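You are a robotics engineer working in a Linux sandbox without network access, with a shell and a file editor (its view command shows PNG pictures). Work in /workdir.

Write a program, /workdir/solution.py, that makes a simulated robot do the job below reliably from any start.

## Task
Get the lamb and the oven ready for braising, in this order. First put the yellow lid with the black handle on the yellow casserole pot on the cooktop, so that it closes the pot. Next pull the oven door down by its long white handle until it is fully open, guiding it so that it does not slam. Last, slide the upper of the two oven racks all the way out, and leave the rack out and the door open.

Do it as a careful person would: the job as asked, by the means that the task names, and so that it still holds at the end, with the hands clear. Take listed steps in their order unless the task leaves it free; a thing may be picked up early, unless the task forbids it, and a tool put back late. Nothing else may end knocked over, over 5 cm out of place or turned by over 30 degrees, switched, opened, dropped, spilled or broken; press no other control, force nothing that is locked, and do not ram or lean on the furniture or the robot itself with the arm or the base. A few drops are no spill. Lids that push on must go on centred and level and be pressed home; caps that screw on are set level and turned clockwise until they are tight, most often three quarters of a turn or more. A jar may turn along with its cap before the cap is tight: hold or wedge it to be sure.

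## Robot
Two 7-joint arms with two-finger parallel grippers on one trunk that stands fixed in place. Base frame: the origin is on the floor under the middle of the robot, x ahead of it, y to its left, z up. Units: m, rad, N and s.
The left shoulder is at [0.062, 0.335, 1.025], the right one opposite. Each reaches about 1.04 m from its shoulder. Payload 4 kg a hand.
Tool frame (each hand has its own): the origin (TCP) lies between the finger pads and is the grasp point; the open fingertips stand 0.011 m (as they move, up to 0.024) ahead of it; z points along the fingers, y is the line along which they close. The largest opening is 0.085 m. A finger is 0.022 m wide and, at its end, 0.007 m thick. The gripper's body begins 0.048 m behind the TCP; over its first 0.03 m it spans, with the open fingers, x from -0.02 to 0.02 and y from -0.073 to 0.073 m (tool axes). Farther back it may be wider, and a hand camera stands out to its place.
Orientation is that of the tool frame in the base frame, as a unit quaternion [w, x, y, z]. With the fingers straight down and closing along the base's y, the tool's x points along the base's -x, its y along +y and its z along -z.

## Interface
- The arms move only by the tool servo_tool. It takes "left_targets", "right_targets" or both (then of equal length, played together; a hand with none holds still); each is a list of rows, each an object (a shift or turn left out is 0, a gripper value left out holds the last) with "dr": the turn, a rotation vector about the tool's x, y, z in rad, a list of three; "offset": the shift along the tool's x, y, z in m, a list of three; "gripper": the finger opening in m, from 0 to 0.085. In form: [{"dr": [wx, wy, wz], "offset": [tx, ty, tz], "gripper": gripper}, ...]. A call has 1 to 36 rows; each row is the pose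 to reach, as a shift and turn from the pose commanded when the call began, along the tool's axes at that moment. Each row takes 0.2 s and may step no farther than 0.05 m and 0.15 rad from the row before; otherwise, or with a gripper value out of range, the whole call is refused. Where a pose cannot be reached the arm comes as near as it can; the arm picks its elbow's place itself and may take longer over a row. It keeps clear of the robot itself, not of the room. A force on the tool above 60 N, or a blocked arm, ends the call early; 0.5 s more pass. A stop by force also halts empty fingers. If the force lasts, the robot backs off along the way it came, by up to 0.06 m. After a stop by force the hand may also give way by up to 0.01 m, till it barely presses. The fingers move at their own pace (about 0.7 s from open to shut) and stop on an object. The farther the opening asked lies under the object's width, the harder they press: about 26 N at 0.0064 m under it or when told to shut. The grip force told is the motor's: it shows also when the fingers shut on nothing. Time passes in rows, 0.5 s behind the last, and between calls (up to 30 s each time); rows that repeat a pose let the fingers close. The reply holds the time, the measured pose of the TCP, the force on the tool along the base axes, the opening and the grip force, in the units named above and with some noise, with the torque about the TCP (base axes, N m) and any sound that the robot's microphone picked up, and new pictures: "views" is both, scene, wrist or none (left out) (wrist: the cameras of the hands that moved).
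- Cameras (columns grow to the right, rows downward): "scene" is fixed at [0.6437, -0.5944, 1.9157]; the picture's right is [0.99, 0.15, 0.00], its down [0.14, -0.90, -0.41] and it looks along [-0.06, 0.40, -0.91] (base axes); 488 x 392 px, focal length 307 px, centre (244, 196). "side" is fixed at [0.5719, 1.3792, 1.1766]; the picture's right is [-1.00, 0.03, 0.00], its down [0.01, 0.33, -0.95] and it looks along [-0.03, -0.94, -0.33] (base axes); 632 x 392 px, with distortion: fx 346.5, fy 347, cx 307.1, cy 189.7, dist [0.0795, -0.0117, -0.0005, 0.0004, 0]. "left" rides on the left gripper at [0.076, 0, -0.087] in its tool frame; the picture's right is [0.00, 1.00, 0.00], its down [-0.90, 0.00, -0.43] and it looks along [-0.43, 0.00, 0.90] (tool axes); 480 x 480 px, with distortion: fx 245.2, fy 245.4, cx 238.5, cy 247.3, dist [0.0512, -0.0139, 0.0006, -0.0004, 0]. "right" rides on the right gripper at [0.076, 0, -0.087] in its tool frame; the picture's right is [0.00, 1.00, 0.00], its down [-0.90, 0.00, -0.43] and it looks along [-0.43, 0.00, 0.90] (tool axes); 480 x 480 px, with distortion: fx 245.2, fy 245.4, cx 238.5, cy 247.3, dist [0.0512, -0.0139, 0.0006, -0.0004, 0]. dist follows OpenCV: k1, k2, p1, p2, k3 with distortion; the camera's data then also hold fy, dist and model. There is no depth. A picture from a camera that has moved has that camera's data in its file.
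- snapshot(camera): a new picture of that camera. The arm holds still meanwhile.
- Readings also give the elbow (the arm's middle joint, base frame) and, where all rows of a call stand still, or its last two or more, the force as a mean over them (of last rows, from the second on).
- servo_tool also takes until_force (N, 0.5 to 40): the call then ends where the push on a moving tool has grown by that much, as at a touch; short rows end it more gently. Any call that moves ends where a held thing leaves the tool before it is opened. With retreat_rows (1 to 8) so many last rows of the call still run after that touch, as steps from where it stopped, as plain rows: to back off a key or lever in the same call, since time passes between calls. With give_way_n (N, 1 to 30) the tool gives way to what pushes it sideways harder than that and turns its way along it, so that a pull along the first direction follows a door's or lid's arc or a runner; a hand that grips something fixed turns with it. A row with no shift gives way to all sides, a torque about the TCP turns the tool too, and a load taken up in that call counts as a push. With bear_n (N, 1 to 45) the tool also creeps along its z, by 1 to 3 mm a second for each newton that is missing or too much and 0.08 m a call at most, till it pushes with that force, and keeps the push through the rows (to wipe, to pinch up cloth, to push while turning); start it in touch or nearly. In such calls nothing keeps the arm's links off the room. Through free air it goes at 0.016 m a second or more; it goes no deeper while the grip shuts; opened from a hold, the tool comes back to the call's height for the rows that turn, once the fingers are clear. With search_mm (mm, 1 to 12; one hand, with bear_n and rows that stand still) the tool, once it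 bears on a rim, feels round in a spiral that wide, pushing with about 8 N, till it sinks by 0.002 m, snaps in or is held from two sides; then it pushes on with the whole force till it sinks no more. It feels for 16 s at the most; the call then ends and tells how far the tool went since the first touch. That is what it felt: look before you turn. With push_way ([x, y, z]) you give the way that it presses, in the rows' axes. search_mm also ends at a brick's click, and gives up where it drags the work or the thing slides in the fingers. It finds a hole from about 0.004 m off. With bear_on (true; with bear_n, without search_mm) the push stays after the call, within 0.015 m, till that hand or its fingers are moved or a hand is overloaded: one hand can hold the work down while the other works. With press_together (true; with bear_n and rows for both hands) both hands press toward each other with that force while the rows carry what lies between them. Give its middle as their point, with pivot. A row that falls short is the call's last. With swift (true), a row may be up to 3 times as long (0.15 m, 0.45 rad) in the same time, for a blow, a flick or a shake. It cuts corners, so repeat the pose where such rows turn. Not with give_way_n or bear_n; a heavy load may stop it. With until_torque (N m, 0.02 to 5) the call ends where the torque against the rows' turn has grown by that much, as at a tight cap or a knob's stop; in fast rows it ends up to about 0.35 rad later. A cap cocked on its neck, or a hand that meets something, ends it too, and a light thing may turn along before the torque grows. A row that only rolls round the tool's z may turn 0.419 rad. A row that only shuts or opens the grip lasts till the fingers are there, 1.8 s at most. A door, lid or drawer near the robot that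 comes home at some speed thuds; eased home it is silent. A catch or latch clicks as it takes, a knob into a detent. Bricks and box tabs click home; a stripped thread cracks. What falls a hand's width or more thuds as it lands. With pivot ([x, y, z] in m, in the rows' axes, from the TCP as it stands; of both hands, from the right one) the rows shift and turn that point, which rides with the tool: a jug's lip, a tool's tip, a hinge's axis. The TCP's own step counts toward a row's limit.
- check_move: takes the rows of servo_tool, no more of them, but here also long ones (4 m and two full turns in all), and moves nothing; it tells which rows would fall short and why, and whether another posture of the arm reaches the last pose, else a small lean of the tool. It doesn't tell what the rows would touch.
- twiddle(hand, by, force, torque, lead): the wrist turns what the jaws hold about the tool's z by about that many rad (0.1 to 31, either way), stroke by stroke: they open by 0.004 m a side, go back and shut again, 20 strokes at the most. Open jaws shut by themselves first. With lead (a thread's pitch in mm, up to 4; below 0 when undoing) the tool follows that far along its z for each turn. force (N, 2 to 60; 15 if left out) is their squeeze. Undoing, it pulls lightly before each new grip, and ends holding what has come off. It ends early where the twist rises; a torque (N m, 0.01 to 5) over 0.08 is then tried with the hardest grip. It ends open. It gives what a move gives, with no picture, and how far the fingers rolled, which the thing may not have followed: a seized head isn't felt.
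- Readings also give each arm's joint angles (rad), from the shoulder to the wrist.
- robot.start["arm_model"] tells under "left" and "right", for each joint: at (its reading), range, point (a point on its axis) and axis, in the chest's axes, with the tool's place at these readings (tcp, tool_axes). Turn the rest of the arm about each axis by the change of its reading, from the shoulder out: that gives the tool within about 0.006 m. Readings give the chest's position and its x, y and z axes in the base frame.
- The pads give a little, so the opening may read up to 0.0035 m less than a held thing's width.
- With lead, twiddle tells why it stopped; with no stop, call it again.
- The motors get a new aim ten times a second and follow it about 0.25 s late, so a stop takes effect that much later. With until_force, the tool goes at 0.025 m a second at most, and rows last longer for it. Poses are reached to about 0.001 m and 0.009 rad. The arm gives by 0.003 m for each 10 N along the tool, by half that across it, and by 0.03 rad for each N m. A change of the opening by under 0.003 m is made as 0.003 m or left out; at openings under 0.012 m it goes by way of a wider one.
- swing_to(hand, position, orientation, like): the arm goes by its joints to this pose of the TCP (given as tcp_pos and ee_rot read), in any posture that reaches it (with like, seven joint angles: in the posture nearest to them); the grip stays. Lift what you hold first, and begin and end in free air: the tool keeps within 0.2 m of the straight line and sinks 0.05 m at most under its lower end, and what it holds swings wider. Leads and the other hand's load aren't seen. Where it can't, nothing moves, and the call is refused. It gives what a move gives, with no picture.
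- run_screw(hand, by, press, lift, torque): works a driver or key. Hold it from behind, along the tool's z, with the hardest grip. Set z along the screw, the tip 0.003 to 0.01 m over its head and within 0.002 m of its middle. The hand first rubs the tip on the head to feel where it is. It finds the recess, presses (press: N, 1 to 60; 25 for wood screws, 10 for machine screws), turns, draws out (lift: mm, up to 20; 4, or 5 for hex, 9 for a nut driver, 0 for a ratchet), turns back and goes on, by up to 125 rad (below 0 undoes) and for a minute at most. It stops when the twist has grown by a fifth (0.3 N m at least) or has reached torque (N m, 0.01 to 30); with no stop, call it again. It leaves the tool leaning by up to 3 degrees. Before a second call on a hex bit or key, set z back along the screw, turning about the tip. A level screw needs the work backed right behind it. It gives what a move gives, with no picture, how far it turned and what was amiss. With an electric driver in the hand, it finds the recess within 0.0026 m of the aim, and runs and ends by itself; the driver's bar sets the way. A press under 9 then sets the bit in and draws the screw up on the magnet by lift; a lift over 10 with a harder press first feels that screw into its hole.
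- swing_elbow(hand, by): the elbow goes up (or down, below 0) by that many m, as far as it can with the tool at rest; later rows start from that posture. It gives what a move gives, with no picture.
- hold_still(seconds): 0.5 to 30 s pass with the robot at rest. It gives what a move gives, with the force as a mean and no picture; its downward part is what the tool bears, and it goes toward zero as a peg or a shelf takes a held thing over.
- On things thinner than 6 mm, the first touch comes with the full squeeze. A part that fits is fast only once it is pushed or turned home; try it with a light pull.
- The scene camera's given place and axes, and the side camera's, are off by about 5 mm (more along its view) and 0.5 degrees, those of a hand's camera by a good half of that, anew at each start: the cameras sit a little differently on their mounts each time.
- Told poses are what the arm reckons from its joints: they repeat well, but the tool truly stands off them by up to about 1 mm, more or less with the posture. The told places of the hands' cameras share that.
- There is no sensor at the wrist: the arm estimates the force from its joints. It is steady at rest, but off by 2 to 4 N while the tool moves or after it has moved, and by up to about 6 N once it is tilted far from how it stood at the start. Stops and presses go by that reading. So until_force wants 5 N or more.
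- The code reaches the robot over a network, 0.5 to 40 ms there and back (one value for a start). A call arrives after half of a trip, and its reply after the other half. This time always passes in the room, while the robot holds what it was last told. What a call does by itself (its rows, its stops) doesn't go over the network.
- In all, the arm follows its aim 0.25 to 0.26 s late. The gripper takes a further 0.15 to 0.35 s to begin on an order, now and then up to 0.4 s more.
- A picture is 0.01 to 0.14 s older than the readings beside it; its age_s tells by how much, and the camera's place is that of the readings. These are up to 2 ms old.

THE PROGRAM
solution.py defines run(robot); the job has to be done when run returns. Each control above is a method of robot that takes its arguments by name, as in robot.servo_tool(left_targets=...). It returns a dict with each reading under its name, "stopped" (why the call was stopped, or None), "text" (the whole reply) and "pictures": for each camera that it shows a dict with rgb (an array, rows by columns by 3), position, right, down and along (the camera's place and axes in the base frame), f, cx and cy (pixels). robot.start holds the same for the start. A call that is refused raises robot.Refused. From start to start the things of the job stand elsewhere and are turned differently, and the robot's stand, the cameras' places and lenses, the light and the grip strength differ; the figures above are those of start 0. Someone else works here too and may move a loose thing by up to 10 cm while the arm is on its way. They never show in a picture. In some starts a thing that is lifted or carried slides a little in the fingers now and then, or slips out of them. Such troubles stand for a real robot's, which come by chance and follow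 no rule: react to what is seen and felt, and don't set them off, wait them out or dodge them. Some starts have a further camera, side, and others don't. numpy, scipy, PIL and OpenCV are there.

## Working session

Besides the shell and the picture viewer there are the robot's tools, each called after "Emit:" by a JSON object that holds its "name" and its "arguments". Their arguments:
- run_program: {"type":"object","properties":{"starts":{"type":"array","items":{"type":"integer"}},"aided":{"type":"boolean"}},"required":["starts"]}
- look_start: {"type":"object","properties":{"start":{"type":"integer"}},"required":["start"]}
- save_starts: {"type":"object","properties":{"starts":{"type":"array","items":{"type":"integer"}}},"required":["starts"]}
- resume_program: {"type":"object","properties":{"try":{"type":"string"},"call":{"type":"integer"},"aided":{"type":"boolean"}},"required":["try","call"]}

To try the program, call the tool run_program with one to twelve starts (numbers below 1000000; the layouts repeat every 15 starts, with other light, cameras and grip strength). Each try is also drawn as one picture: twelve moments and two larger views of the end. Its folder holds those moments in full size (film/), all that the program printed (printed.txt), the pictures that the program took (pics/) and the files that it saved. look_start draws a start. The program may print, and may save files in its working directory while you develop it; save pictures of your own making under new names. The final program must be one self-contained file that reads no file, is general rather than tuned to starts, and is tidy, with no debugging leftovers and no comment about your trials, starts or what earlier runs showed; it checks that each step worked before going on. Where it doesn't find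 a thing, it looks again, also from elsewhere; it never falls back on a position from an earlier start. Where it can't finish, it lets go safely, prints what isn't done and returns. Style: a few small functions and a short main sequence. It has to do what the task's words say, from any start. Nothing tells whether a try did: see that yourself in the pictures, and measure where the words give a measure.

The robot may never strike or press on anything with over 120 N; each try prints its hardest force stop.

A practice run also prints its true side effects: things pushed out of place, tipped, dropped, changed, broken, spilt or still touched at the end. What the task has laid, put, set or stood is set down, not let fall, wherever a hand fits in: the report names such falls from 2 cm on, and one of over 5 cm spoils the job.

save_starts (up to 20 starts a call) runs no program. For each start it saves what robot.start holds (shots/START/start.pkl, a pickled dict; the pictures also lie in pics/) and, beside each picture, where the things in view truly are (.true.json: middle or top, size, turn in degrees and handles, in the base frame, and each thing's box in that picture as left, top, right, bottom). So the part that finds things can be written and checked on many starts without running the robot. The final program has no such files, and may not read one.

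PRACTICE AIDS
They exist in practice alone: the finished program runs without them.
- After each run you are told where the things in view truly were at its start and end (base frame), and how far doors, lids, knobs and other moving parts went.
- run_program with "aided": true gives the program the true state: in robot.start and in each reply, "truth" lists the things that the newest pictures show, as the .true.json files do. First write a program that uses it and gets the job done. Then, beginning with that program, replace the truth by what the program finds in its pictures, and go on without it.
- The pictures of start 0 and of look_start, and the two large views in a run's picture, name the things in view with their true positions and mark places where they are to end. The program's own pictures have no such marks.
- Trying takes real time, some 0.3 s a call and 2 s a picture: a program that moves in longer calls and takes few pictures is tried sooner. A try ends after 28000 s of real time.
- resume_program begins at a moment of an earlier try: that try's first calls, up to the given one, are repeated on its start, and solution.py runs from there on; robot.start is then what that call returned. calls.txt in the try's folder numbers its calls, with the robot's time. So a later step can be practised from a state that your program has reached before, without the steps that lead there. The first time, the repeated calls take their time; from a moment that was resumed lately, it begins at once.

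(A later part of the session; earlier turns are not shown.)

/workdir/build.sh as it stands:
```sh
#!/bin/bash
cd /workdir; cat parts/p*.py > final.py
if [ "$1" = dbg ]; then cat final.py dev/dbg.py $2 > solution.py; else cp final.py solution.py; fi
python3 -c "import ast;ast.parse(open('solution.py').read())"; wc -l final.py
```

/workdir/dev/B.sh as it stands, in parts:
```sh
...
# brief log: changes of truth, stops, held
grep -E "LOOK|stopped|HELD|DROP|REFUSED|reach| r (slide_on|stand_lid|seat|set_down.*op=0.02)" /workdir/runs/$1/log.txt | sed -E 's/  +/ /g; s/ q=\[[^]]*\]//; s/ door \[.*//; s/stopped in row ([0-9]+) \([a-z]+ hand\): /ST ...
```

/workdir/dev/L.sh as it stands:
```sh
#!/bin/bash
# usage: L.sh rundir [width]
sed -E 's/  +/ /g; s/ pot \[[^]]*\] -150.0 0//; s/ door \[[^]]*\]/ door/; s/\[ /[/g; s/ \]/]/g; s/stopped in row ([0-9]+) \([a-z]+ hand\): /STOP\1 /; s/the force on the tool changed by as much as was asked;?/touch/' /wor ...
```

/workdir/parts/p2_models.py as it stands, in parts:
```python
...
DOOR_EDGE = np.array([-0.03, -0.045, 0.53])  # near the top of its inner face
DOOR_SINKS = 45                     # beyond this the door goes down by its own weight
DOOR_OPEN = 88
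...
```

Emit:
{"name": "run_program", "arguments": {"starts": [71,65,54,58], "aided": true}}

```text
start 71: the program ran to its end; ended at 122 s after 49 calls; force stops 0; side effects: none; picture: runs/041_start71/film.png
truly, at the start (base frame, m): casserole lid middle [0.458, -0.363, 0.952], turned -66.0 degrees; casserole pot middle [0.958, -0.345, 0.97], turned -150.0 degrees; oven door middle [0.869, 0.092, 0.516], turned to -0.0 degrees (shut 0.0, open 88.0); front right burner knob middle [0.632, -0.109, 0.848], turned to 0.0 degrees (shut 0.0, open 190.0)
truly, at the end (base frame, m): casserole lid middle [0.458, -0.363, 0.952], turned -66.0 degrees; casserole pot middle [0.958, -0.345, 0.97], turned -150.0 degrees; oven door middle [0.663, 0.298, 0.263], turned to 88.0 degrees (shut 0.0, open 88.0); upper oven rack middle [0.875, 0.087, 0.596], slid to 0.27 (shut 0.0, open 0.27); oven dial middle [0.851, 0.111, 0.848], turned to 0.0 degrees (shut 0.0, open 240.0); back right burner knob middle [0.703, -0.038, 0.848], turned to 0.0 degrees (shut 0.0, open 190.0); front right burner knob middle [0.632, -0.109, 0.848], turned to 0.0 degrees (shut 0.0, open 190.0); back left burner knob middle [1.0, 0.259, 0.848], turned to 0.0 degrees (shut 0.0, open 190.0)
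truly, parts that move: oven door turns from 0 (shut) to 88 (open) degrees: -0 at the start, -0 to 88 on the way, 88 at the end; front right burner knob turns from 0 (shut) to 190 (open) degrees: 0 at the start, 0 to 0 on the way, 0 at the end; oven dial turns from 0 (shut) to 240 (open) degrees: 0 at the start, 0 to 0 on the way, 0 at the end; back left burner knob turns from 0 (shut) to 190 (open) degrees: 0 at the start, 0 to 0 on the way, 0 at the end; back right burner knob turns from 0 (shut) to 190 (open) degrees: 0 at the start, 0 to 0 on the way, 0 at the end; front left burner knob turns from 0 (shut) to 190 (open) degrees: 0 at the start, 0 to 0 on the way, 0 at the end; upper oven rack slides from 0 (shut) to 270 (open) mm: 0 at the start, 0 to 270 on the way, 270 at the end; lower oven rack slides from 0 (shut) to 270 (open) mm: 0 at the start, 0 to 0 on the way, 0 at the end
Starting over with the door: forced a
Starting over with the rack: forced c
done

start 65: the program ran to its end; ended at 99 s after 43 calls; force stops 0; side effects: none; picture: runs/041_start65/film.png
truly, at the start (base frame, m): casserole lid middle [0.454, -0.287, 0.952], turned 55.0 degrees; casserole pot middle [0.922, -0.38, 0.97], turned -150.0 degrees; oven door middle [0.834, 0.057, 0.516], turned to -0.0 degrees (shut 0.0, open 88.0); front right burner knob middle [0.597, -0.144, 0.848], turned to 0.0 degrees (shut 0.0, open 190.0)
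truly, at the end (base frame, m): casserole lid middle [0.454, -0.287, 0.952], turned 55.0 degrees; casserole pot middle [0.922, -0.38, 0.97], turned -150.0 degrees; oven door middle [0.628, 0.263, 0.263], turned to 88.0 degrees (shut 0.0, open 88.0); upper oven rack middle [0.84, 0.051, 0.596], slid to 0.27 (shut 0.0, open 0.27); oven dial middle [0.816, 0.075, 0.848], turned to 0.0 degrees (shut 0.0, open 240.0); back right burner knob middle [0.667, -0.073, 0.848], turned to 0.0 degrees (shut 0.0, open 190.0); front right burner knob middle [0.597, -0.144, 0.848], turned to 0.0 degrees (shut 0.0, open 190.0); back left burner knob middle [0.964, 0.224, 0.848], turned to 0.0 degrees (shut 0.0, open 190.0)
truly, parts that move: oven door turns from 0 (shut) to 88 (open) degrees: -0 at the start, -0 to 88 on the way, 88 at the end; front right burner knob turns from 0 (shut) to 190 (open) degrees: 0 at the start, 0 to 0 on the way, 0 at the end; oven dial turns from 0 (shut) to 240 (open) degrees: 0 at the start, 0 to 0 on the way, 0 at the end; back right burner knob turns from 0 (shut) to 190 (open) degrees: 0 at the start, 0 to 0 on the way, 0 at the end; back left burner knob turns from 0 (shut) to 190 (open) degrees: 0 at the start, 0 to 0 on the way, 0 at the end; front left burner knob turns from 0 (shut) to 190 (open) degrees: 0 at the start, 0 to 0 on the way, 0 at the end; upper oven rack slides from 0 (shut) to 270 (open) mm: 0 at the start, 0 to 270 on the way, 270 at the end; lower oven rack slides from 0 (shut) to 270 (open) mm: 0 at the start, 0 to 0 on the way, 0 at the end
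Starting over with the door: forced b
Starting over with the rack: forced c
done

start 54: the program ran to its end; ended at 72 s after 35 calls; force stops 0; side effects: none; picture: runs/041_start54/film.png
truly, at the start (base frame, m): casserole lid middle [0.447, -0.454, 0.952], turned 46.0 degrees; casserole pot middle [0.958, -0.345, 0.97], turned -150.0 degrees; oven door middle [0.869, 0.092, 0.516], turned to -0.0 degrees (shut 0.0, open 88.0); front right burner knob middle [0.632, -0.109, 0.848], turned to 0.0 degrees (shut 0.0, open 190.0)
truly, at the end (base frame, m): casserole lid middle [0.447, -0.454, 0.952], turned 46.0 degrees; casserole pot middle [0.958, -0.345, 0.97], turned -150.0 degrees; oven door middle [0.663, 0.298, 0.263], turned to 88.0 degrees (shut 0.0, open 88.0); upper oven rack middle [1.066, -0.104, 0.596], slid to 0.0 (shut 0.0, open 0.27); front right burner knob middle [0.632, -0.109, 0.848], turned to 0.0 degrees (shut 0.0, open 190.0)
truly, parts that move: oven door turns from 0 (shut) to 88 (open) degrees: -0 at the start, -0 to 88 on the way, 88 at the end; front right burner knob turns from 0 (shut) to 190 (open) degrees: 0 at the start, 0 to 0 on the way, 0 at the end; oven dial turns from 0 (shut) to 240 (open) degrees: 0 at the start, 0 to 0 on the way, 0 at the end; back left burner knob turns from 0 (shut) to 190 (open) degrees: 0 at the start, 0 to 0 on the way, 0 at the end; back right burner knob turns from 0 (shut) to 190 (open) degrees: 0 at the start, 0 to 0 on the way, 0 at the end; front left burner knob turns from 0 (shut) to 190 (open) degrees: 0 at the start, 0 to 0 on the way, 0 at the end; upper oven rack slides from 0 (shut) to 270 (open) mm: 0 at the start, 0 to 0 on the way, 0 at the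 end
Starting over with the door: forced a
Starting over with the door: the left fingers shut to 0.000 m, not to 0.023 m
Starting over with the door: the left fingers shut to 0.000 m, not to 0.023 m
Starting over with the door: the left fingers shut to 0.000 m, not to 0.023 m
FAILED the door did not come fully open

start 58: the program ran to its end; ended at 78 s after 31 calls; force stops 0; side effects: none; picture: runs/041_start58/film.png
truly, at the start (base frame, m): casserole lid middle [0.561, -0.337, 0.952], turned -138.0 degrees; casserole pot middle [0.958, -0.344, 0.97], turned -150.0 degrees; oven door middle [0.869, 0.092, 0.516], turned to -0.0 degrees (shut 0.0, open 88.0); mushroom gills middle [0.383, -0.732, 0.958], turned -115.0 degrees; mushroom gills middle [0.371, -0.738, 0.958], turned -115.0 degrees; mushroom gills middle [0.401, -0.737, 0.958], turned -115.0 degrees; mushroom gills middle [0.361, -0.757, 0.958], turned -115.0 degrees; mushroom stem middle [0.389, -0.764, 0.969], turned -115.0 degrees; mushroom gills middle [0.417, -0.748, 0.958], turned -115.0 degrees; mushroom gills middle [0.358, -0.773, 0.958], turned -115.0 degrees; portobello mushroom middle [0.389, -0.764, 0.951], turned -115.0 degrees; mushroom gills middle [0.42, -0.761, 0.958], turned -115.0 degrees; mushroom gills middle [0.366, -0.784, 0.958], turned -115.0 degrees; mushroom gills middle [0.412, -0.781, 0.958], turned -115.0 degrees; mushroom gills middle [0.388, -0.794, 0.958], turned -115.0 degrees; mushroom gills middle [0.402, -0.793, 0.958], turned -115.0 degrees
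truly, at the end (base frame, m): casserole lid middle [0.561, -0.337, 0.952], turned -138.0 degrees; casserole pot middle [0.958, -0.344, 0.97], turned -150.0 degrees; oven door middle [0.663, 0.298, 0.263], turned to 88.0 degrees (shut 0.0, open 88.0); upper oven rack middle [0.875, 0.087, 0.596], slid to 0.27 (shut 0.0, open 0.27); mushroom gills middle [0.383, -0.732, 0.958], turned -115.0 degrees; oven dial middle [0.851, 0.111, 0.848], turned to 0.0 degrees (shut 0.0, open 240.0); mushroom gills middle [0.371, -0.738, 0.958], turned -115.0 degrees; mushroom gills middle [0.401, -0.737, 0.958], turned -115.0 degrees; back right burner knob middle [0.703, -0.038, 0.848], turned to 0.0 degrees (shut 0.0, open 190.0); mushroom gills middle [0.361, -0.757, 0.958], turned -115.0 degrees; mushroom stem middle [0.389, -0.764, 0.969], turned -115.0 degrees; mushroom gills middle [0.417, -0.748, 0.958], turned -115.0 degrees; mushroom gills middle [0.358, -0.773, 0.958], turned -115.0 degrees; portobello mushroom middle [0.389, -0.764, 0.951], turned -115.0 degrees; mushroom gills middle [0.42, -0.761, 0.958], turned -115.0 degrees; mushroom gills middle [0.366, -0.784, 0.958], turned -115.0 degrees
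truly, parts that move: oven door turns from 0 (shut) to 88 (open) degrees: -0 at the start, -0 to 88 on the way, 88 at the end; oven dial turns from 0 (shut) to 240 (open) degrees: 0 at the start, 0 to 0 on the way, 0 at the end; back right burner knob turns from 0 (shut) to 190 (open) degrees: 0 at the start, 0 to 0 on the way, 0 at the end; back left burner knob turns from 0 (shut) to 190 (open) degrees: 0 at the start, 0 to 0 on the way, 0 at the end; front right burner knob turns from 0 (shut) to 190 (open) degrees: 0 at the start, 0 to 0 on the way, 0 at the end; upper oven rack slides from 0 (shut) to 270 (open) mm: 0 at the start, 0 to 270 on the way, 270 at the end; lower oven rack slides from 0 (shut) to 270 (open) mm: 0 at the start, 0 to 0 on the way, 0 at the end
Starting over with the door: forced a
done
```

```bash
cd /workdir && for s in 71 54 58 65; do echo == $s; dev/L.sh 041_start$s 200 | tail -n +12 | sed -E 's/ q=\[[^]]*\]//; s/lid \[[^]]*\] [-0-9. ]*//' | head -14; grep -c sound runs/041_start$s/log.txt; done | cut -c1-130
```

```text
== 71
 30.2 l _follow p=[0.7978 0.122 0.7463] F=[-2.6 1.5 0.2] op=0.0215 g24 
 36.0 l _follow p=[0.5783 0.339 0.6026] F=[-14.8 2.7 12.1] op=0.0215 g24 
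 37.7 l _follow p=[0.5783 0.3391 0.6026] F=[-1.6 -0.2 2.] op=0.0505 g0 
 39.2 l _follow p=[0.5317 0.3883 0.6332] F=[-0.3 0.8 -0.3] op=0.0505 g0 
 LOOK 2 left back_off door 38.6
 41.5 l pull_door p=[0.4229 0.4968 0.7074] F=[1. 0.2 -0.5] op=0.0505 g0 
 43.0 l _follow p=[0.5442 0.3743 0.6238] F=[-1. 1.4 0.1] op=0.0505 g0 
 45.9 l _follow p=[0.5818 0.3368 0.5985] F=[-0.3 3.2 0.6] op=0.0505 g0 
 47.2 l _follow p=[0.5817 0.3369 0.5988] F=[-0.8 2.9 2.5] op=0.0215 g24 
 51.1 l _follow p=[0.5121 0.406 0.4585] F=[1.2 -0.5 -4.1] op=0.0215 g24 
 58.8 l _follow p=[0.4881 0.4311 0.3845] F=[0.9 1.9 -0.2] op=0.0603 g0 
 63.9 l _follow p=[0.463 0.457 0.2461] F=[-1.5 2.1 1.8] op=0.02 g1 
 69.2 l _follow p=[0.4134 0.5064 0.2605] F=[-0.1 -0.6 -0.7] op=0.02 g0 
 71.4 l _follow p=[0.4721 0.4465 0.4281] F=[-1.9 3.4 1.6] op=0.02 g0 
0
== 54
 29.4 l _follow p=[0.7958 0.119 0.7452] F=[-3.8 2. 2.8] op=0.0216 g34 
 35.7 l _follow p=[0.5607 0.3534 0.5707] F=[-1.8 4.9 4.6] op=0.0216 g34 
 37.4 l _follow p=[0.56 0.3545 0.5698] F=[0.9 1.9 0.5] op=0.0496 g0 
 38.8 l _follow p=[0.5098 0.4024 0.6015] F=[2. 0.1 2.6] op=0.0501 g0 
 LOOK 2 left back_off door 51.7 rack [1.066, -0.104, 0.596] 0.0
 41.0 l pull_door p=[0.401 0.5158 0.6698] F=[2.4 -0.5 1.2] op=0.0501 g0 
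 42.7 l _follow p=[0.524 0.3908 0.5934] F=[2.1 1.3 1.9] op=0.0501 g0 
 45.6 l _follow p=[0.5635 0.3518 0.5686] F=[1.9 1.1 1.8] op=0.0501 g0 
 47.1 l _follow p=[0.5634 0.3518 0.569] F=[2.2 0.3 2.1] op=0.0 g26 
 48.4 l _follow p=[0.5634 0.3518 0.5691] F=[2.2 0.2 2.] op=0.0504 g0 
 49.8 l _follow p=[0.5114 0.4043 0.6016] F=[2.2 -0.3 2.4] op=0.0504 g0 
 LOOK 3 left back_off door 88.0 rack [1.066, -0.104, 0.596] 0.0
 51.4 l pull_door p=[0.4006 0.5155 0.6696] F=[2.3 -0.1 1.2] op=0.0504 g0 
 53.7 l _follow p=[0.5247 0.3912 0.5935] F=[1.6 0.6 2.5] op=0.0504 g0 
0
== 58
 27.9 l _follow p=[0.7991 0.1224 0.7459] F=[-3. 3.5 -0.1] op=0.0216 g27 
 34.8 l _follow p=[0.5451 0.375 0.5405] F=[-4. 6.9 2.8] op=0.0216 g27 
 36.6 l _follow p=[0.5436 0.3764 0.5389] F=[-2. 4. -2.2] op=0.0497 g0 
 38.0 l _follow p=[0.4947 0.4244 0.5682] F=[-0.7 2.1 0.4] op=0.0504 g0 
 LOOK 2 left back_off door 64.8 rack [1.066, -0.104, 0.596] 0.0
 42.0 l _follow p=[0.4763 0.4433 0.4294] F=[-0.1 1.2 0.4] op=0.0205 g0 
 47.5 l _follow p=[0.4594 0.4604 0.3203] F=[-0.3 3. 1.1] op=0.0205 g0 STOP25 touch the 
 48.8 l _follow p=[0.4604 0.4586 0.4697] F=[-0.2 1.6 0.1] op=0.0205 g0 
 52.1 l _follow p=[0.6011 0.2208 0.6788] F=[-0.4 1.2 0.1] op=0.0853 g0 
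 LOOK 3 left find_upper_rack door 88.0 rack [1.066, -0.104, 0.596] 0.0
 53.3 l _follow p=[0.6007 0.2216 0.5774] F=[-1.1 1.8 0.1] op=0.0853 g0 
 LOOK 4 left find_upper_rack door 88.0 rack [1.066, -0.104, 0.596] 0.0
 55.3 l _follow p=[0.7846 0.0368 0.5982] F=[-0.8 1.9 1.5] op=0.0504 g0 
 58.6 l _follow p=[0.8327 -0.013 0.5967] F=[-2.5 1.5 -0.3] op=0.0504 g0 
0
== 65
 28.6 l _follow p=[0.7599 0.0853 0.7477] F=[-0.3 0. 1.2] op=0.0215 g44 
 36.3 l _follow p=[0.4868 0.3586 0.4945] F=[0.8 1.6 2.5] op=0.0215 g42 
 37.4 l _follow p=[0.474 0.3712 0.46] F=[4.2 3.1 2.1] op=0.0215 g43 
 42.4 l _follow p=[0.4611 0.3748 0.4481] F=[-3.8 -2.3 -8.1] op=0.0847 g0 
 43.1 l _follow p=[0.4611 0.3748 0.4481] F=[-4. -2.3 -8.] op=0.0847 g0 
 44.7 l _follow p=[0.4477 0.4506 0.4786] F=[0.5 -1.1 1.] op=0.0853 g0 
 LOOK 2 left back_off door 71.6 rack [1.031, -0.139, 0.596] 0.0
 47.1 l _follow p=[0.437 0.413 0.4331] F=[-1.5 0.1 -0.5] op=0.0203 g0 
 52.7 l _follow p=[0.4226 0.4315 0.3202] F=[-0.4 -0.4 1.8] op=0.0203 g0 STOP26 touch the 
 54.0 l _follow p=[0.4238 0.4301 0.4706] F=[1.6 -1.2 -1.3] op=0.0203 g0 
 57.3 l _follow p=[0.559 0.1839 0.6792] F=[-1.4 -0.6 0.3] op=0.0853 g0 
 LOOK 3 left find_upper_rack door 88.0 rack [1.031, -0.139, 0.596] 0.0
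 58.5 l _follow p=[0.559 0.184 0.5787] F=[-1.2 -1.4 0.6] op=0.0853 g0 
 LOOK 4 left find_upper_rack door 88.0 rack [1.031, -0.139, 0.596] 0.0
0
```

```bash
cd /workdir && sed -i 's/^DOOR_SINKS = 45 /DOOR_SINKS = 41 /' parts/p2_models.py && grep -n DOOR_SINKS parts/p2_models.py && ./build.sh dbg && cat dev/S.py
```

```text
28:DOOR_SINKS = 41                     # beyond this the door goes down by its own weight
762 final.py
exec(open('/workdir/dev/T.py').read())
import re
for d in sorted(sum((glob.glob('/workdir/runs/'+p) for p in sys.argv[1:]),[]),key=lambda d:(d.split('_')[0],int(d.split('start')[-1]))):
    log=open(d+'/log.txt').read().split('\n'); out=[]; tr=''
    for l in log:
        m=re.match(r'\s*([\d.]+) (\w) (\w+)\s+p=\[([^\]]*)\] F=\[([^\]]*)\] op=([\d.]+) q=\[([^\]]*)\](.*)',l)
        if m:
            p,F,q=(np.array(m[k].split(),float) for k in (4,5,7))
            if m[3] in('slide_on','seat') and p[0]>0.83: out.append('%s z%.1f F%.0f/%.0f q%.2f'%(m[3][:2],(p[2]-1.09)*1000,norm(F[:2]),F[2],q[3]))
            if re.search('sound|reach|limit|blocked|left the',m[8]): out.append('!!'+m[3]+m[8][:70].replace('stopped in row','').replace('(right hand): the held thing',''))
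        m=re.search(r'LOOK.* lid \[([^\]]*)\] (\S+) (\S+) .*pot \[([^\]]*)\]',l)
        if m:
            e=carried(turn(-30*Z),np.array(m[1].split(','),float)-np.array(m[4].split(','),float))*1000-[0,0,92]; tr='%.0f,%.0f,%.0f,t%s'%(*e,m[3])
        m=re.search(r'HELD off \[([^\]]*)\] \[([^\]]*)\].*aimz (\S+)',l)
        if m: out.append('[%s ~ %.0f,%.0f,%.0f,t%.0f a%s]'%(tr,*np.array(m[1].split(),float),float(m[2].split()[1]),m[3]))
    print(d.split('/')[-1],' '.join(out)[:900])
```

Emit:
{"name": "run_program", "arguments": {"starts": [29,51,9,68,72,62,32,34], "aided": true}}

```text
start 29: the program ran to its end; ended at 1301 s after 997 calls; force stops 0; side effects: casserole lid was dropped, not set down; casserole lid was let fall 13 cm into its place; picture: runs/042_start29/film.png
truly, at the start (base frame, m): casserole lid middle [0.491, -0.386, 0.952], turned -120.0 degrees; casserole pot middle [0.922, -0.38, 0.97], turned -150.0 degrees; oven door middle [0.834, 0.057, 0.516], turned to -0.0 degrees (shut 0.0, open 88.0); front right burner knob middle [0.597, -0.144, 0.848], turned to 0.0 degrees (shut 0.0, open 190.0)
truly, at the end (base frame, m): casserole lid middle [0.539, -0.417, 0.952], turned -162.0 degrees; casserole pot middle [0.922, -0.38, 0.97], turned -150.0 degrees; oven door middle [0.834, 0.057, 0.516], turned to -0.0 degrees (shut 0.0, open 88.0); back right burner knob middle [0.667, -0.073, 0.848], turned to 0.0 degrees (shut 0.0, open 190.0); front right burner knob middle [0.597, -0.144, 0.848], turned to 0.0 degrees (shut 0.0, open 190.0); oven dial middle [0.816, 0.075, 0.848], turned to 0.0 degrees (shut 0.0, open 240.0); onion wedge middle [0.872, -0.328, 0.969], turned -1.0 degrees; onion wedge middle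 [0.917, -0.302, 0.97], turned 27.0 degrees; lamb shank middle [0.873, -0.366, 0.952], turned -146.0 degrees; onion wedge middle [0.951, -0.342, 0.981], turned 167.0 degrees; pink cutting board middle [0.637, -0.707, 0.922], turned -135.0 degrees; top kitchen unit drawer middle [0.482, -0.561, 0.79], slid to 0.0 (shut 0.0, open 0.635); mushroom gills middle [0.348, -0.767, 0.958], turned -115.0 degrees; mushroom gills middle [0.382, -0.783, 0.958], turned -115.0 degrees; lamb shank middle [0.989, -0.338, 0.956], turned 117.0 degrees; lamb shank middle [0.909, -0.426, 0.952], turned 31.0 degrees
truly, parts that move: oven door turns from 0 (shut) to 88 (open) degrees: -0 at the start, -0 to -0 on the way, -0 at the end; front right burner knob turns from 0 (shut) to 190 (open) degrees: 0 at the start, 0 to 0 on the way, 0 at the end; oven dial turns from 0 (shut) to 240 (open) degrees: 0 at the start, 0 to 0 on the way, 0 at the end; back right burner knob turns from 0 (shut) to 190 (open) degrees: 0 at the start, 0 to 0 on the way, 0 at the end; back left burner knob turns from 0 (shut) to 190 (open) degrees: 0 at the start, 0 to 0 on the way, 0 at the end; front left burner knob turns from 0 (shut) to 190 (open) degrees: 0 at the start, 0 to 0 on the way, 0 at the end; top kitchen unit drawer slides from 0 (shut) to 635 (open) mm: 0 at the start, 0 to 0 on the way, 0 at the end; second kitchen unit drawer slides from 0 (shut) to 635 (open) mm: 0 at the start, 0 to 0 on the way, 0 at the end
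ed pose is now the measured one
Starting over with the lid: stopped in row 7 (right hand): the held thing left the tool; the commanded pose is now the measured one
Starting over with the lid: stopped in row 5 (right hand): the held thing left the tool; the commanded pose is now the measured one
Starting over with the lid: stopped in row 7 (right hand): the held thing left the tool; the commanded pose is now the measured one
Starting over with the lid: stopped in row 6 (right hand): the held thing left the tool; the commanded pose is now the measured one
Starting over with the lid: stopped in row 6 (right hand): the held thing left the tool; the commanded pose is now the measured one
Starting over with the lid: stopped in row 4 (right hand): the held thing left the tool; the commanded pose is now the measured one
Starting over with the lid: stopped in row 7 (right hand): the held thing left the tool; the commanded pose is now the measured one
Starting over with the lid: stopped in row 7 (right hand): the held thing left the tool; the commanded pose is now the measured one
Starting over with the lid: stopped in row 7 (right hand): the held thing left the tool; the commanded pose is now the measured one
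Starting over with the lid: stopped in row 5 (right hand): the held thing left the tool; the commanded pose is now the measured one
Starting over with the lid: stopped in row 6 (right hand): the held thing left the tool; the commanded pose is now the measured one
Starting over with the lid: stopped in row 7 (right hand): the held thing left the tool; the commanded pose is now the measured one
Starting over with the lid: stopped in row 7 (right hand): the held thing left the tool; the commanded pose is now the measured one
Starting over with the lid: stopped in row 7 (right hand): the held thing left the tool; the commanded pose is now the measured one
Starting over with the lid: stopped in row 7 (right hand): the held thing left the tool; the commanded pose is now the measured one
Starting over with the lid: stopped in row 6 (right hand): the held thing left the tool; the commanded pose is now the measured one
Starting over with the lid: stopped in row 6 (right hand): the held thing left the tool; the commanded pose is now the measured one
Starting over with the lid: stopped in row 6 (right hand): the held thing left the tool; the commanded pose is now the measured one
Stopped: the lid would not go on. Not done: lid on the pot, oven door open, upper rack out.

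start 51: the program ran to its end; ended at 162 s after 72 calls; force stops 0; side effects: none; picture: runs/042_start51/film.png
truly, at the start (base frame, m): casserole lid middle [0.52, -0.262, 0.952], turned -73.0 degrees; casserole pot middle [0.958, -0.345, 0.97], turned -150.0 degrees; oven door middle [0.869, 0.092, 0.516], turned to -0.0 degrees (shut 0.0, open 88.0); front right burner knob middle [0.632, -0.109, 0.848], turned to 0.0 degrees (shut 0.0, open 190.0)
truly, at the end (base frame, m): casserole lid middle [0.957, -0.345, 1.058], turned -151.0 degrees; casserole pot middle [0.958, -0.345, 0.97], turned -150.0 degrees; oven door middle [0.663, 0.298, 0.263], turned to 88.0 degrees (shut 0.0, open 88.0); upper oven rack middle [0.875, 0.087, 0.596], slid to 0.27 (shut 0.0, open 0.27); oven dial middle [0.851, 0.111, 0.848], turned to 0.0 degrees (shut 0.0, open 240.0); back right burner knob middle [0.703, -0.038, 0.848], turned to 0.0 degrees (shut 0.0, open 190.0); front right burner knob middle [0.632, -0.109, 0.848], turned to 0.0 degrees (shut 0.0, open 190.0); pink cutting board middle [0.672, -0.672, 0.922], turned -135.0 degrees; back left burner knob middle [1.0, 0.259, 0.848], turned to 0.0 degrees (shut 0.0, open 190.0)
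truly, parts that move: oven door turns from 0 (shut) to 88 (open) degrees: -0 at the start, -0 to 88 on the way, 88 at the end; front right burner knob turns from 0 (shut) to 190 (open) degrees: 0 at the start, 0 to 0 on the way, 0 at the end; oven dial turns from 0 (shut) to 240 (open) degrees: 0 at the start, 0 to 0 on the way, 0 at the end; back right burner knob turns from 0 (shut) to 190 (open) degrees: 0 at the start, 0 to 0 on the way, 0 at the end; back left burner knob turns from 0 (shut) to 190 (open) degrees: 0 at the start, 0 to 0 on the way, 0 at the end; front left burner knob turns from 0 (shut) to 190 (open) degrees: 0 at the start, 0 to 0 on the way, 0 at the end; top kitchen unit drawer slides from 0 (shut) to 635 (open) mm: 0 at the start, 0 to 0 on the way, 0 at the end; second kitchen unit drawer slides from 0 (shut) to 635 (open) mm: 0 at the start, 0 to 0 on the way, 0 at the end
Done: the pot is closed, the door is open and the upper rack is out.

start 9: the program ran to its end; ended at 197 s after 103 calls; force stops 0; side effects: none; picture: runs/042_start9/film.png
truly, at the start (base frame, m): casserole lid middle [0.447, -0.454, 0.952], turned 46.0 degrees; casserole pot middle [0.958, -0.345, 0.97], turned -150.0 degrees; oven door middle [0.869, 0.092, 0.516], turned to -0.0 degrees (shut 0.0, open 88.0); front right burner knob middle [0.632, -0.109, 0.848], turned to 0.0 degrees (shut 0.0, open 190.0)
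truly, at the end (base frame, m): casserole lid middle [0.956, -0.343, 1.058], turned 31.0 degrees; casserole pot middle [0.958, -0.344, 0.97], turned -150.0 degrees; oven door middle [0.663, 0.298, 0.263], turned to 88.0 degrees (shut 0.0, open 88.0); upper oven rack middle [0.875, 0.087, 0.596], slid to 0.27 (shut 0.0, open 0.27); oven dial middle [0.851, 0.111, 0.848], turned to 0.0 degrees (shut 0.0, open 240.0); back right burner knob middle [0.703, -0.038, 0.848], turned to 0.0 degrees (shut 0.0, open 190.0); front right burner knob middle [0.632, -0.109, 0.848], turned to 0.0 degrees (shut 0.0, open 190.0); pink cutting board middle [0.672, -0.672, 0.922], turned -135.0 degrees; back left burner knob middle [1.0, 0.259, 0.848], turned to 0.0 degrees (shut 0.0, open 190.0)
truly, parts that move: oven door turns from 0 (shut) to 88 (open) degrees: -0 at the start, -0 to 88 on the way, 88 at the end; front right burner knob turns from 0 (shut) to 190 (open) degrees: 0 at the start, 0 to 0 on the way, 0 at the end; oven dial turns from 0 (shut) to 240 (open) degrees: 0 at the start, 0 to 0 on the way, 0 at the end; back right burner knob turns from 0 (shut) to 190 (open) degrees: 0 at the start, 0 to 0 on the way, 0 at the end; back left burner knob turns from 0 (shut) to 190 (open) degrees: 0 at the start, 0 to 0 on the way, 0 at the end; front left burner knob turns from 0 (shut) to 190 (open) degrees: 0 at the start, 0 to 0 on the way, 0 at the end; top kitchen unit drawer slides from 0 (shut) to 635 (open) mm: 0 at the start, 0 to 0 on the way, 0 at the end; second kitchen unit drawer slides from 0 (shut) to 635 (open) mm: 0 at the start, 0 to 0 on the way, 0 at the end
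Starting over with the lid: stopped in row 5 (right hand): the held thing left the tool; the commanded pose is now the measured one
Starting over with the lid: stopped in row 6 (right hand): the held thing left the tool; the commanded pose is now the measured one
Done: the pot is closed, the door is open and the upper rack is out.

start 68: the program ran to its end; ended at 164 s after 74 calls; force stops 0; side effects: none; picture: runs/042_start68/film.png
truly, at the start (base frame, m): casserole lid middle [0.388, -0.37, 0.952], turned 134.0 degrees; casserole pot middle [0.958, -0.344, 0.97], turned -150.0 degrees; oven door middle [0.869, 0.092, 0.516], turned to -0.0 degrees (shut 0.0, open 88.0); front right burner knob middle [0.632, -0.108, 0.848], turned to 0.0 degrees (shut 0.0, open 190.0)
truly, at the end (base frame, m): casserole lid middle [0.957, -0.344, 1.058], turned -150.0 degrees; casserole pot middle [0.958, -0.344, 0.97], turned -150.0 degrees; oven door middle [0.663, 0.298, 0.263], turned to 88.0 degrees (shut 0.0, open 88.0); upper oven rack middle [0.875, 0.087, 0.596], slid to 0.27 (shut 0.0, open 0.27); oven dial middle [0.851, 0.111, 0.848], turned to 0.0 degrees (shut 0.0, open 240.0); back right burner knob middle [0.703, -0.038, 0.848], turned to 0.0 degrees (shut 0.0, open 190.0); front right burner knob middle [0.632, -0.108, 0.848], turned to 0.0 degrees (shut 0.0, open 190.0); pink cutting board middle [0.672, -0.672, 0.922], turned -135.0 degrees; back left burner knob middle [1.0, 0.259, 0.848], turned to 0.0 degrees (shut 0.0, open 190.0)
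truly, parts that move: oven door turns from 0 (shut) to 88 (open) degrees: -0 at the start, -0 to 88 on the way, 88 at the end; front right burner knob turns from 0 (shut) to 190 (open) degrees: 0 at the start, 0 to 0 on the way, 0 at the end; oven dial turns from 0 (shut) to 240 (open) degrees: 0 at the start, 0 to 0 on the way, 0 at the end; back left burner knob turns from 0 (shut) to 190 (open) degrees: 0 at the start, 0 to 0 on the way, 0 at the end; back right burner knob turns from 0 (shut) to 190 (open) degrees: 0 at the start, 0 to 0 on the way, 0 at the end; front left burner knob turns from 0 (shut) to 190 (open) degrees: 0 at the start, 0 to 0 on the way, 0 at the end; top kitchen unit drawer slides from 0 (shut) to 635 (open) mm: 0 at the start, 0 to 0 on the way, 0 at the end; second kitchen unit drawer slides from 0 (shut) to 635 (open) mm: 0 at the start, 0 to 0 on the way, 0 at the end
Done: the pot is closed, the door is open and the upper rack is out.

start 72: the program ran to its end; ended at 164 s after 72 calls; force stops 0; side effects: none; picture: runs/042_start72/film.png
truly, at the start (base frame, m): casserole lid middle [0.443, -0.431, 0.952], turned 135.0 degrees; casserole pot middle [0.958, -0.344, 0.97], turned -150.0 degrees; oven door middle [0.869, 0.092, 0.516], turned to -0.0 degrees (shut 0.0, open 88.0); front right burner knob middle [0.632, -0.108, 0.848], turned to 0.0 degrees (shut 0.0, open 190.0)
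truly, at the end (base frame, m): casserole lid middle [0.957, -0.345, 1.058], turned -151.0 degrees; casserole pot middle [0.958, -0.344, 0.97], turned -150.0 degrees; oven door middle [0.663, 0.298, 0.263], turned to 88.0 degrees (shut 0.0, open 88.0); upper oven rack middle [0.875, 0.087, 0.596], slid to 0.27 (shut 0.0, open 0.27); oven dial middle [0.851, 0.111, 0.848], turned to 0.0 degrees (shut 0.0, open 240.0); back right burner knob middle [0.703, -0.038, 0.848], turned to 0.0 degrees (shut 0.0, open 190.0); front right burner knob middle [0.632, -0.108, 0.848], turned to 0.0 degrees (shut 0.0, open 190.0); pink cutting board middle [0.672, -0.672, 0.922], turned -135.0 degrees; back left burner knob middle [1.0, 0.259, 0.848], turned to 0.0 degrees (shut 0.0, open 190.0)
truly, parts that move: oven door turns from 0 (shut) to 88 (open) degrees: -0 at the start, -0 to 88 on the way, 88 at the end; front right burner knob turns from 0 (shut) to 190 (open) degrees: 0 at the start, 0 to 0 on the way, 0 at the end; oven dial turns from 0 (shut) to 240 (open) degrees: 0 at the start, 0 to 0 on the way, 0 at the end; back right burner knob turns from 0 (shut) to 190 (open) degrees: 0 at the start, 0 to 0 on the way, 0 at the end; back left burner knob turns from 0 (shut) to 190 (open) degrees: 0 at the start, 0 to 0 on the way, 0 at the end; front left burner knob turns from 0 (shut) to 190 (open) degrees: 0 at the start, 0 to 0 on the way, 0 at the end; top kitchen unit drawer slides from 0 (shut) to 635 (open) mm: 0 at the start, 0 to 0 on the way, 0 at the end; second kitchen unit drawer slides from 0 (shut) to 635 (open) mm: 0 at the start, 0 to 0 on the way, 0 at the end
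Done: the pot is closed, the door is open and the upper rack is out.

start 62: the program ran to its end; ended at 177 s after 86 calls; force stops 0; side effects: none; picture: runs/042_start62/film.png
truly, at the start (base frame, m): casserole lid middle [0.444, -0.477, 0.952], turned 148.0 degrees; casserole pot middle [0.958, -0.344, 0.97], turned -150.0 degrees; oven door middle [0.869, 0.092, 0.516], turned to -0.0 degrees (shut 0.0, open 88.0); front right burner knob middle [0.632, -0.108, 0.848], turned to 0.0 degrees (shut 0.0, open 190.0)
truly, at the end (base frame, m): casserole lid middle [0.958, -0.344, 1.058], turned -150.0 degrees; casserole pot middle [0.958, -0.344, 0.97], turned -150.0 degrees; oven door middle [0.663, 0.298, 0.263], turned to 88.0 degrees (shut 0.0, open 88.0); upper oven rack middle [0.875, 0.087, 0.596], slid to 0.27 (shut 0.0, open 0.27); back right burner knob middle [0.703, -0.038, 0.848], turned to 0.0 degrees (shut 0.0, open 190.0); oven dial middle [0.851, 0.111, 0.848], turned to 0.0 degrees (shut 0.0, open 240.0); front right burner knob middle [0.632, -0.108, 0.848], turned to 0.0 degrees (shut 0.0, open 190.0); pink cutting board middle [0.672, -0.672, 0.922], turned -135.0 degrees; back left burner knob middle [1.0, 0.259, 0.848], turned to 0.0 degrees (shut 0.0, open 190.0)
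truly, parts that move: oven door turns from 0 (shut) to 88 (open) degrees: -0 at the start, -0 to 88 on the way, 88 at the end; front right burner knob turns from 0 (shut) to 190 (open) degrees: 0 at the start, 0 to 0 on the way, 0 at the end; oven dial turns from 0 (shut) to 240 (open) degrees: 0 at the start, 0 to 0 on the way, 0 at the end; back right burner knob turns from 0 (shut) to 190 (open) degrees: 0 at the start, 0 to 0 on the way, 0 at the end; back left burner knob turns from 0 (shut) to 190 (open) degrees: 0 at the start, 0 to 0 on the way, 0 at the end; front left burner knob turns from 0 (shut) to 190 (open) degrees: 0 at the start, 0 to 0 on the way, 0 at the end; top kitchen unit drawer slides from 0 (shut) to 635 (open) mm: 0 at the start, 0 to 0 on the way, 0 at the end; second kitchen unit drawer slides from 0 (shut) to 635 (open) mm: 0 at the start, 0 to 0 on the way, 0 at the end
Starting over with the lid: stopped in row 4 (right hand): the held thing left the tool; the commanded pose is now the measured one
Done: the pot is closed, the door is open and the upper rack is out.

start 32: the program ran to its end; ended at 176 s after 82 calls; force stops 0; side effects: none; picture: runs/042_start32/film.png
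truly, at the start (base frame, m): casserole lid middle [0.444, -0.477, 0.952], turned 148.0 degrees; casserole pot middle [0.958, -0.345, 0.97], turned -150.0 degrees; oven door middle [0.869, 0.092, 0.516], turned to -0.0 degrees (shut 0.0, open 88.0); front right burner knob middle [0.632, -0.109, 0.848], turned to 0.0 degrees (shut 0.0, open 190.0)
truly, at the end (base frame, m): casserole lid middle [0.958, -0.346, 1.058], turned -149.0 degrees; casserole pot middle [0.959, -0.346, 0.97], turned -149.0 degrees; oven door middle [0.663, 0.298, 0.263], turned to 88.0 degrees (shut 0.0, open 88.0); upper oven rack middle [0.875, 0.087, 0.596], slid to 0.27 (shut 0.0, open 0.27); oven dial middle [0.851, 0.111, 0.848], turned to 0.0 degrees (shut 0.0, open 240.0); back right burner knob middle [0.703, -0.038, 0.848], turned to 0.0 degrees (shut 0.0, open 190.0); front right burner knob middle [0.632, -0.109, 0.848], turned to 0.0 degrees (shut 0.0, open 190.0); pink cutting board middle [0.672, -0.672, 0.922], turned -135.0 degrees; back left burner knob middle [1.0, 0.259, 0.848], turned to 0.0 degrees (shut 0.0, open 190.0)
truly, parts that move: oven door turns from 0 (shut) to 88 (open) degrees: -0 at the start, -0 to 88 on the way, 88 at the end; front right burner knob turns from 0 (shut) to 190 (open) degrees: 0 at the start, 0 to 0 on the way, 0 at the end; oven dial turns from 0 (shut) to 240 (open) degrees: 0 at the start, 0 to 0 on the way, 0 at the end; back left burner knob turns from 0 (shut) to 190 (open) degrees: 0 at the start, 0 to 0 on the way, 0 at the end; back right burner knob turns from 0 (shut) to 190 (open) degrees: 0 at the start, 0 to 0 on the way, 0 at the end; front left burner knob turns from 0 (shut) to 190 (open) degrees: 0 at the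 start, 0 to 0 on the way, 0 at the end; top kitchen unit drawer slides from 0 (shut) to 635 (open) mm: 0 at the start, 0 to 0 on the way, 0 at the end; second kitchen unit drawer slides from 0 (shut) to 635 (open) mm: 0 at the start, 0 to 0 on the way, 0 at the end
Done: the pot is closed, the door is open and the upper rack is out.

start 34: the program ran to its end; ended at 182 s after 89 calls; force stops 0; side effects: none; picture: runs/042_start34/film.png
truly, at the start (base frame, m): casserole lid middle [0.506, -0.341, 0.952], turned -107.0 degrees; casserole pot middle [0.922, -0.38, 0.97], turned -150.0 degrees; oven door middle [0.834, 0.057, 0.516], turned to -0.0 degrees (shut 0.0, open 88.0); front right burner knob middle [0.597, -0.144, 0.848], turned to 0.0 degrees (shut 0.0, open 190.0)
truly, at the end (base frame, m): casserole lid middle [0.922, -0.381, 1.058], turned -151.0 degrees; casserole pot middle [0.922, -0.38, 0.97], turned -150.0 degrees; oven door middle [0.628, 0.262, 0.263], turned to 88.0 degrees (shut 0.0, open 88.0); upper oven rack middle [0.84, 0.051, 0.596], slid to 0.27 (shut 0.0, open 0.27); oven dial middle [0.816, 0.075, 0.848], turned to 0.0 degrees (shut 0.0, open 240.0); back right burner knob middle [0.667, -0.073, 0.848], turned to 0.0 degrees (shut 0.0, open 190.0); front right burner knob middle [0.597, -0.144, 0.848], turned to 0.0 degrees (shut 0.0, open 190.0); pink cutting board middle [0.636, -0.707, 0.922], turned -135.0 degrees; back left burner knob middle [0.964, 0.224, 0.848], turned to 0.0 degrees (shut 0.0, open 190.0)
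truly, parts that move: oven door turns from 0 (shut) to 88 (open) degrees: -0 at the start, -0 to 88 on the way, 88 at the end; front right burner knob turns from 0 (shut) to 190 (open) degrees: 0 at the start, 0 to 0 on the way, 0 at the end; oven dial turns from 0 (shut) to 240 (open) degrees: 0 at the start, 0 to 0 on the way, 0 at the end; back right burner knob turns from 0 (shut) to 190 (open) degrees: 0 at the start, 0 to 0 on the way, 0 at the end; back left burner knob turns from 0 (shut) to 190 (open) degrees: 0 at the start, 0 to 0 on the way, 0 at the end; front left burner knob turns from 0 (shut) to 190 (open) degrees: 0 at the start, 0 to 0 on the way, 0 at the end; top kitchen unit drawer slides from 0 (shut) to 635 (open) mm: 0 at the start, 0 to 0 on the way, 0 at the end; second kitchen unit drawer slides from 0 (shut) to 635 (open) mm: 0 at the start, 0 to 0 on the way, 0 at the end
Starting over with the lid: stopped in row 6 (right hand): the held thing left the tool; the commanded pose is now the measured one
Done: the pot is closed, the door is open and the upper rack is out.
```

```bash
cd /workdir && dev/L.sh 042_start29 200 | sed -E 's/ q=\[[^]]*\]//; s/ door.*//; s/; the commanded.*//' | sed -n '8,75p' | cut -c1-140; grep -c "left the tool" runs/042_start29/log.txt
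```

```text
 10.5 l find_pot p=[0.7338 0.1525 1.15] F=[-1.7 2.2 0.5] op=0.0853 g0 
 LOOK 2 left find_pot lid [0.491, -0.386, 0.952] -120.0 0
 pot [0.917 -0.3794 0.918] 28.9 0.3 [0.87 0.76 0.44 0.29] 0.65
 12.5 l find_pot p=[0.7088 -0.0826 1.0893] F=[-2.8 1.7 3.7] op=0.0853 g0 
 17.4 r close_pot p=[0.343 -0.1556 1.1836] F=[0.2 -1.5 0.6] op=0.0853 g0 
 19.1 r find_lid p=[0.4069 -0.3338 1.2146] F=[-1.2 0.8 2.] op=0.0853 g0 
 LOOK 3 right find_lid lid [0.491, -0.386, 0.952] -120.0 0
 lid [0.4929 -0.3825 0.9191] 60.5 1.9 [0.95 0.95 0.35 0.33 0.16 0.15 0.15 0.14 0.12 0.12 0.11 0.1 0.07 0.06 0.] 0.65
 LOOK 4 left close_pot lid [0.491, -0.386, 0.952] -120.0 0
 pot [0.917 -0.3754 0.9182] 29.7 0.2 [0.84 0.84 0.82 0.82 0.16] 0.5
 lid [0.4871 -0.3833 0.9154] 60.5 1.2 [0.22] 0.3
 22.4 r take_lid p=[0.492 -0.3832 1.0824] F=[-0.2 -1.2 -1.9] op=0.0853 g0 
 LOOK 5 right take_lid lid [0.491, -0.386, 0.952] -120.0 0
 lid [0.4902 -0.3832 0.9139] 59.9 0.4 [0.89 0.89 0.38 0.18 0.13] 0.5
 23.6 r take_lid p=[0.49 -0.3831 1.0231] F=[-0.2 -1.4 -2.] op=0.0853 g0 
 LOOK 6 right take_lid lid [0.491, -0.386, 0.952] -120.0 0
 lid [0.4897 -0.3837 0.9143] 59.8 0.6 [0.91 0.89 0.48 0.46 0.14] 0.5
 26.1 r take_lid p=[0.4897 -0.3839 0.9827] F=[0. -0.3 -0.4] op=0.0853 g0 
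 27.8 r take_lid p=[0.4912 -0.3853 0.983] F=[2.2 -0.3 -0.8] op=0.0216 g20 
 28.9 r stand_lid p=[0.4895 -0.3843 1.0075] F=[0.5 0.2 -17.6] op=0.0216 g20 
 31.4 r stand_lid p=[0.5499 -0.4432 1.0075] F=[-0.7 -0.1 -17.8] op=0.0216 g20 
 33.5 r set_down p=[0.5495 -0.4425 0.9852] F=[-2.1 -2.4 -15.8] op=0.0216 g20 STOP8 touch the 
 35.8 r set_down p=[0.5496 -0.4427 0.9834] F=[0.4 -0.2 -1.2] op=0.0853 g0 
 36.7 r set_down p=[0.5496 -0.442 1.0638] F=[0. 0.8 -1.7] op=0.0853 g0 
 38.2 r find_lid p=[0.5504 -0.4429 1.2156] F=[0. 1.9 0.8] op=0.0853 g0 
 LOOK 7 right find_lid lid [0.548, -0.442, 0.952] -161.0 0
 lid [0.5502 -0.4394 0.9154] 19.0 0.6 [0.98 0.98 0.98 0.98 0.42 0.22 0.13 0.12 0.12 0.11 0.1 0.1 0.08 0.08 0.] 0.65
 LOOK 8 left close_pot lid [0.548, -0.442, 0.952] -161.0 0
 pot [0.9167 -0.3751 0.9185] 30.2 0.2 [0.83 0.83 0.83 0.83 0.25] 0.5
 lid [0.5435 -0.4405 0.9184] 18.9 1.0 [0.92] 0.3
 42.0 r take_lid p=[0.4487 -0.4747 1.0306] F=[-0.2 3.6 1.2] op=0.0853 g0 
 LOOK 9 right take_lid lid [0.548, -0.442, 0.952] -161.0 0
 lid [0.5497 -0.4398 0.9164] 18.9 1.1 [1. 1. 0.26 0.25 0.12] 0.5
 43.1 r take_lid p=[0.4979 -0.4573 1.0002] F=[0.1 2.7 3.1] op=0.0853 g0 
 LOOK 10 right take_lid lid [0.548, -0.442, 0.952] -161.0 0
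 lid [0.5502 -0.4397 0.916] 18.9 1.0 [0.94 0.94 0.17 0.13 0.09] 0.5
 45.6 r take_lid p=[0.531 -0.446 0.98] F=[0.9 2.2 1.8] op=0.0853 g0 
 47.1 r take_lid p=[0.5311 -0.4489 0.9802] F=[2.1 -0.8 1.8] op=0.022 g20 
 49.1 r advance_lid p=[0.5307 -0.4469 1.1509] F=[-1.6 1. 0.7] op=0.0 g16 STOP7 the held thing left the tool
 50.8 r set_down p=[0.5308 -0.4468 1.1513] F=[-1.5 2.3 0.4] op=0.0853 g0 
 51.7 r set_down p=[0.4808 -0.4637 1.2003] F=[0.6 3.9 2.1] op=0.0853 g0 
 53.6 r find_lid p=[0.5494 -0.4421 1.2153] F=[-1.7 -0.5 -0.7] op=0.0853 g0 
 LOOK 11 right find_lid lid [0.535, -0.448, 0.952] -159.0 0
 lid [0.5368 -0.4446 0.9151] 21.6 0.8 [0.97 0.97 0.97 0.97 0.37 0.17 0.15 0.13 0.12 0.11 0.11 0.11 0.1 0.07 0.] 0.65
 LOOK 12 left close_pot lid [0.535, -0.448, 0.952] -159.0 0
 pot [0.9167 -0.3753 0.9183] 30.5 0.2 [0.83 0.82 0.82 0.25 0.17] 0.5
 lid [0.5299 -0.4463 0.9183] 21.5 0.8 [0.8] 0.3
 57.2 r take_lid p=[0.4369 -0.4844 1.0294] F=[0.1 1.5 0.9] op=0.0853 g0 
 LOOK 13 right take_lid lid [0.535, -0.448, 0.952] -159.0 0
 lid [0.536 -0.4454 0.9161] 21.4 1.1 [1. 1. 0.19 0.17 0.13] 0.5
 58.4 r take_lid p=[0.4844 -0.4655 0.999] F=[0.2 1.8 0.8] op=0.0853 g0 
 LOOK 14 right take_lid lid [0.535, -0.448, 0.952] -159.0 0
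 lid [0.5366 -0.4452 0.9161] 21.4 1.1 [0.96 0.96 0.18 0.15 0.06] 0.5
 60.8 r take_lid p=[0.5174 -0.4532 0.9801] F=[-0.6 3.6 1.6] op=0.0853 g0 
 62.5 r take_lid p=[0.5178 -0.455 0.9801] F=[1.1 2.9 0.6] op=0.022 g20 
 64.1 r advance_lid p=[0.5169 -0.4531 1.1139] F=[0.6 3.1 1.9] op=0.0 g17 STOP6 the held thing left the tool
 65.6 r set_down p=[0.517 -0.4532 1.1141] F=[0.5 2.7 2.2] op=0.0853 g0 
 66.5 r set_down p=[0.4678 -0.4714 1.1645] F=[-0.8 2.3 1.5] op=0.0853 g0 
 68.5 r find_lid p=[0.5501 -0.4419 1.2158] F=[0.1 -2.1 0.3] op=0.0853 g0 
 LOOK 15 right find_lid lid [0.528, -0.449, 0.952] -158.0 0
 lid [0.5296 -0.446 0.9141] 21.9 1.3 [0.98 0.98 0.98 0.97 0.15 0.14 0.14 0.11 0.11 0.1 0.09 0.08 0.08 0.07 0.] 0.65
 LOOK 16 left close_pot lid [0.528, -0.449, 0.952] -158.0 0
 pot [0.9167 -0.3749 0.9186] 29.6 0.1 [0.82 0.82 0.82 0.3 0.18] 0.5
 lid [0.5227 -0.4474 0.9186] 21.9 0.7 [0.75] 0.3
 72.1 r take_lid p=[0.4298 -0.4861 1.0303] F=[-0.7 3.4 2.3] op=0.0853 g0 
 LOOK 17 right take_lid lid [0.528, -0.449, 0.952] -158.0 0
 lid [0.5281 -0.4474 0.9168] 21.8 1.1 [1. 1. 0.31 0.24 0.11] 0.5
 73.5 r take_lid p=[0.4761 -0.4674 0.9995] F=[0. 2.5 0.9] op=0.0853 g0 
62
```

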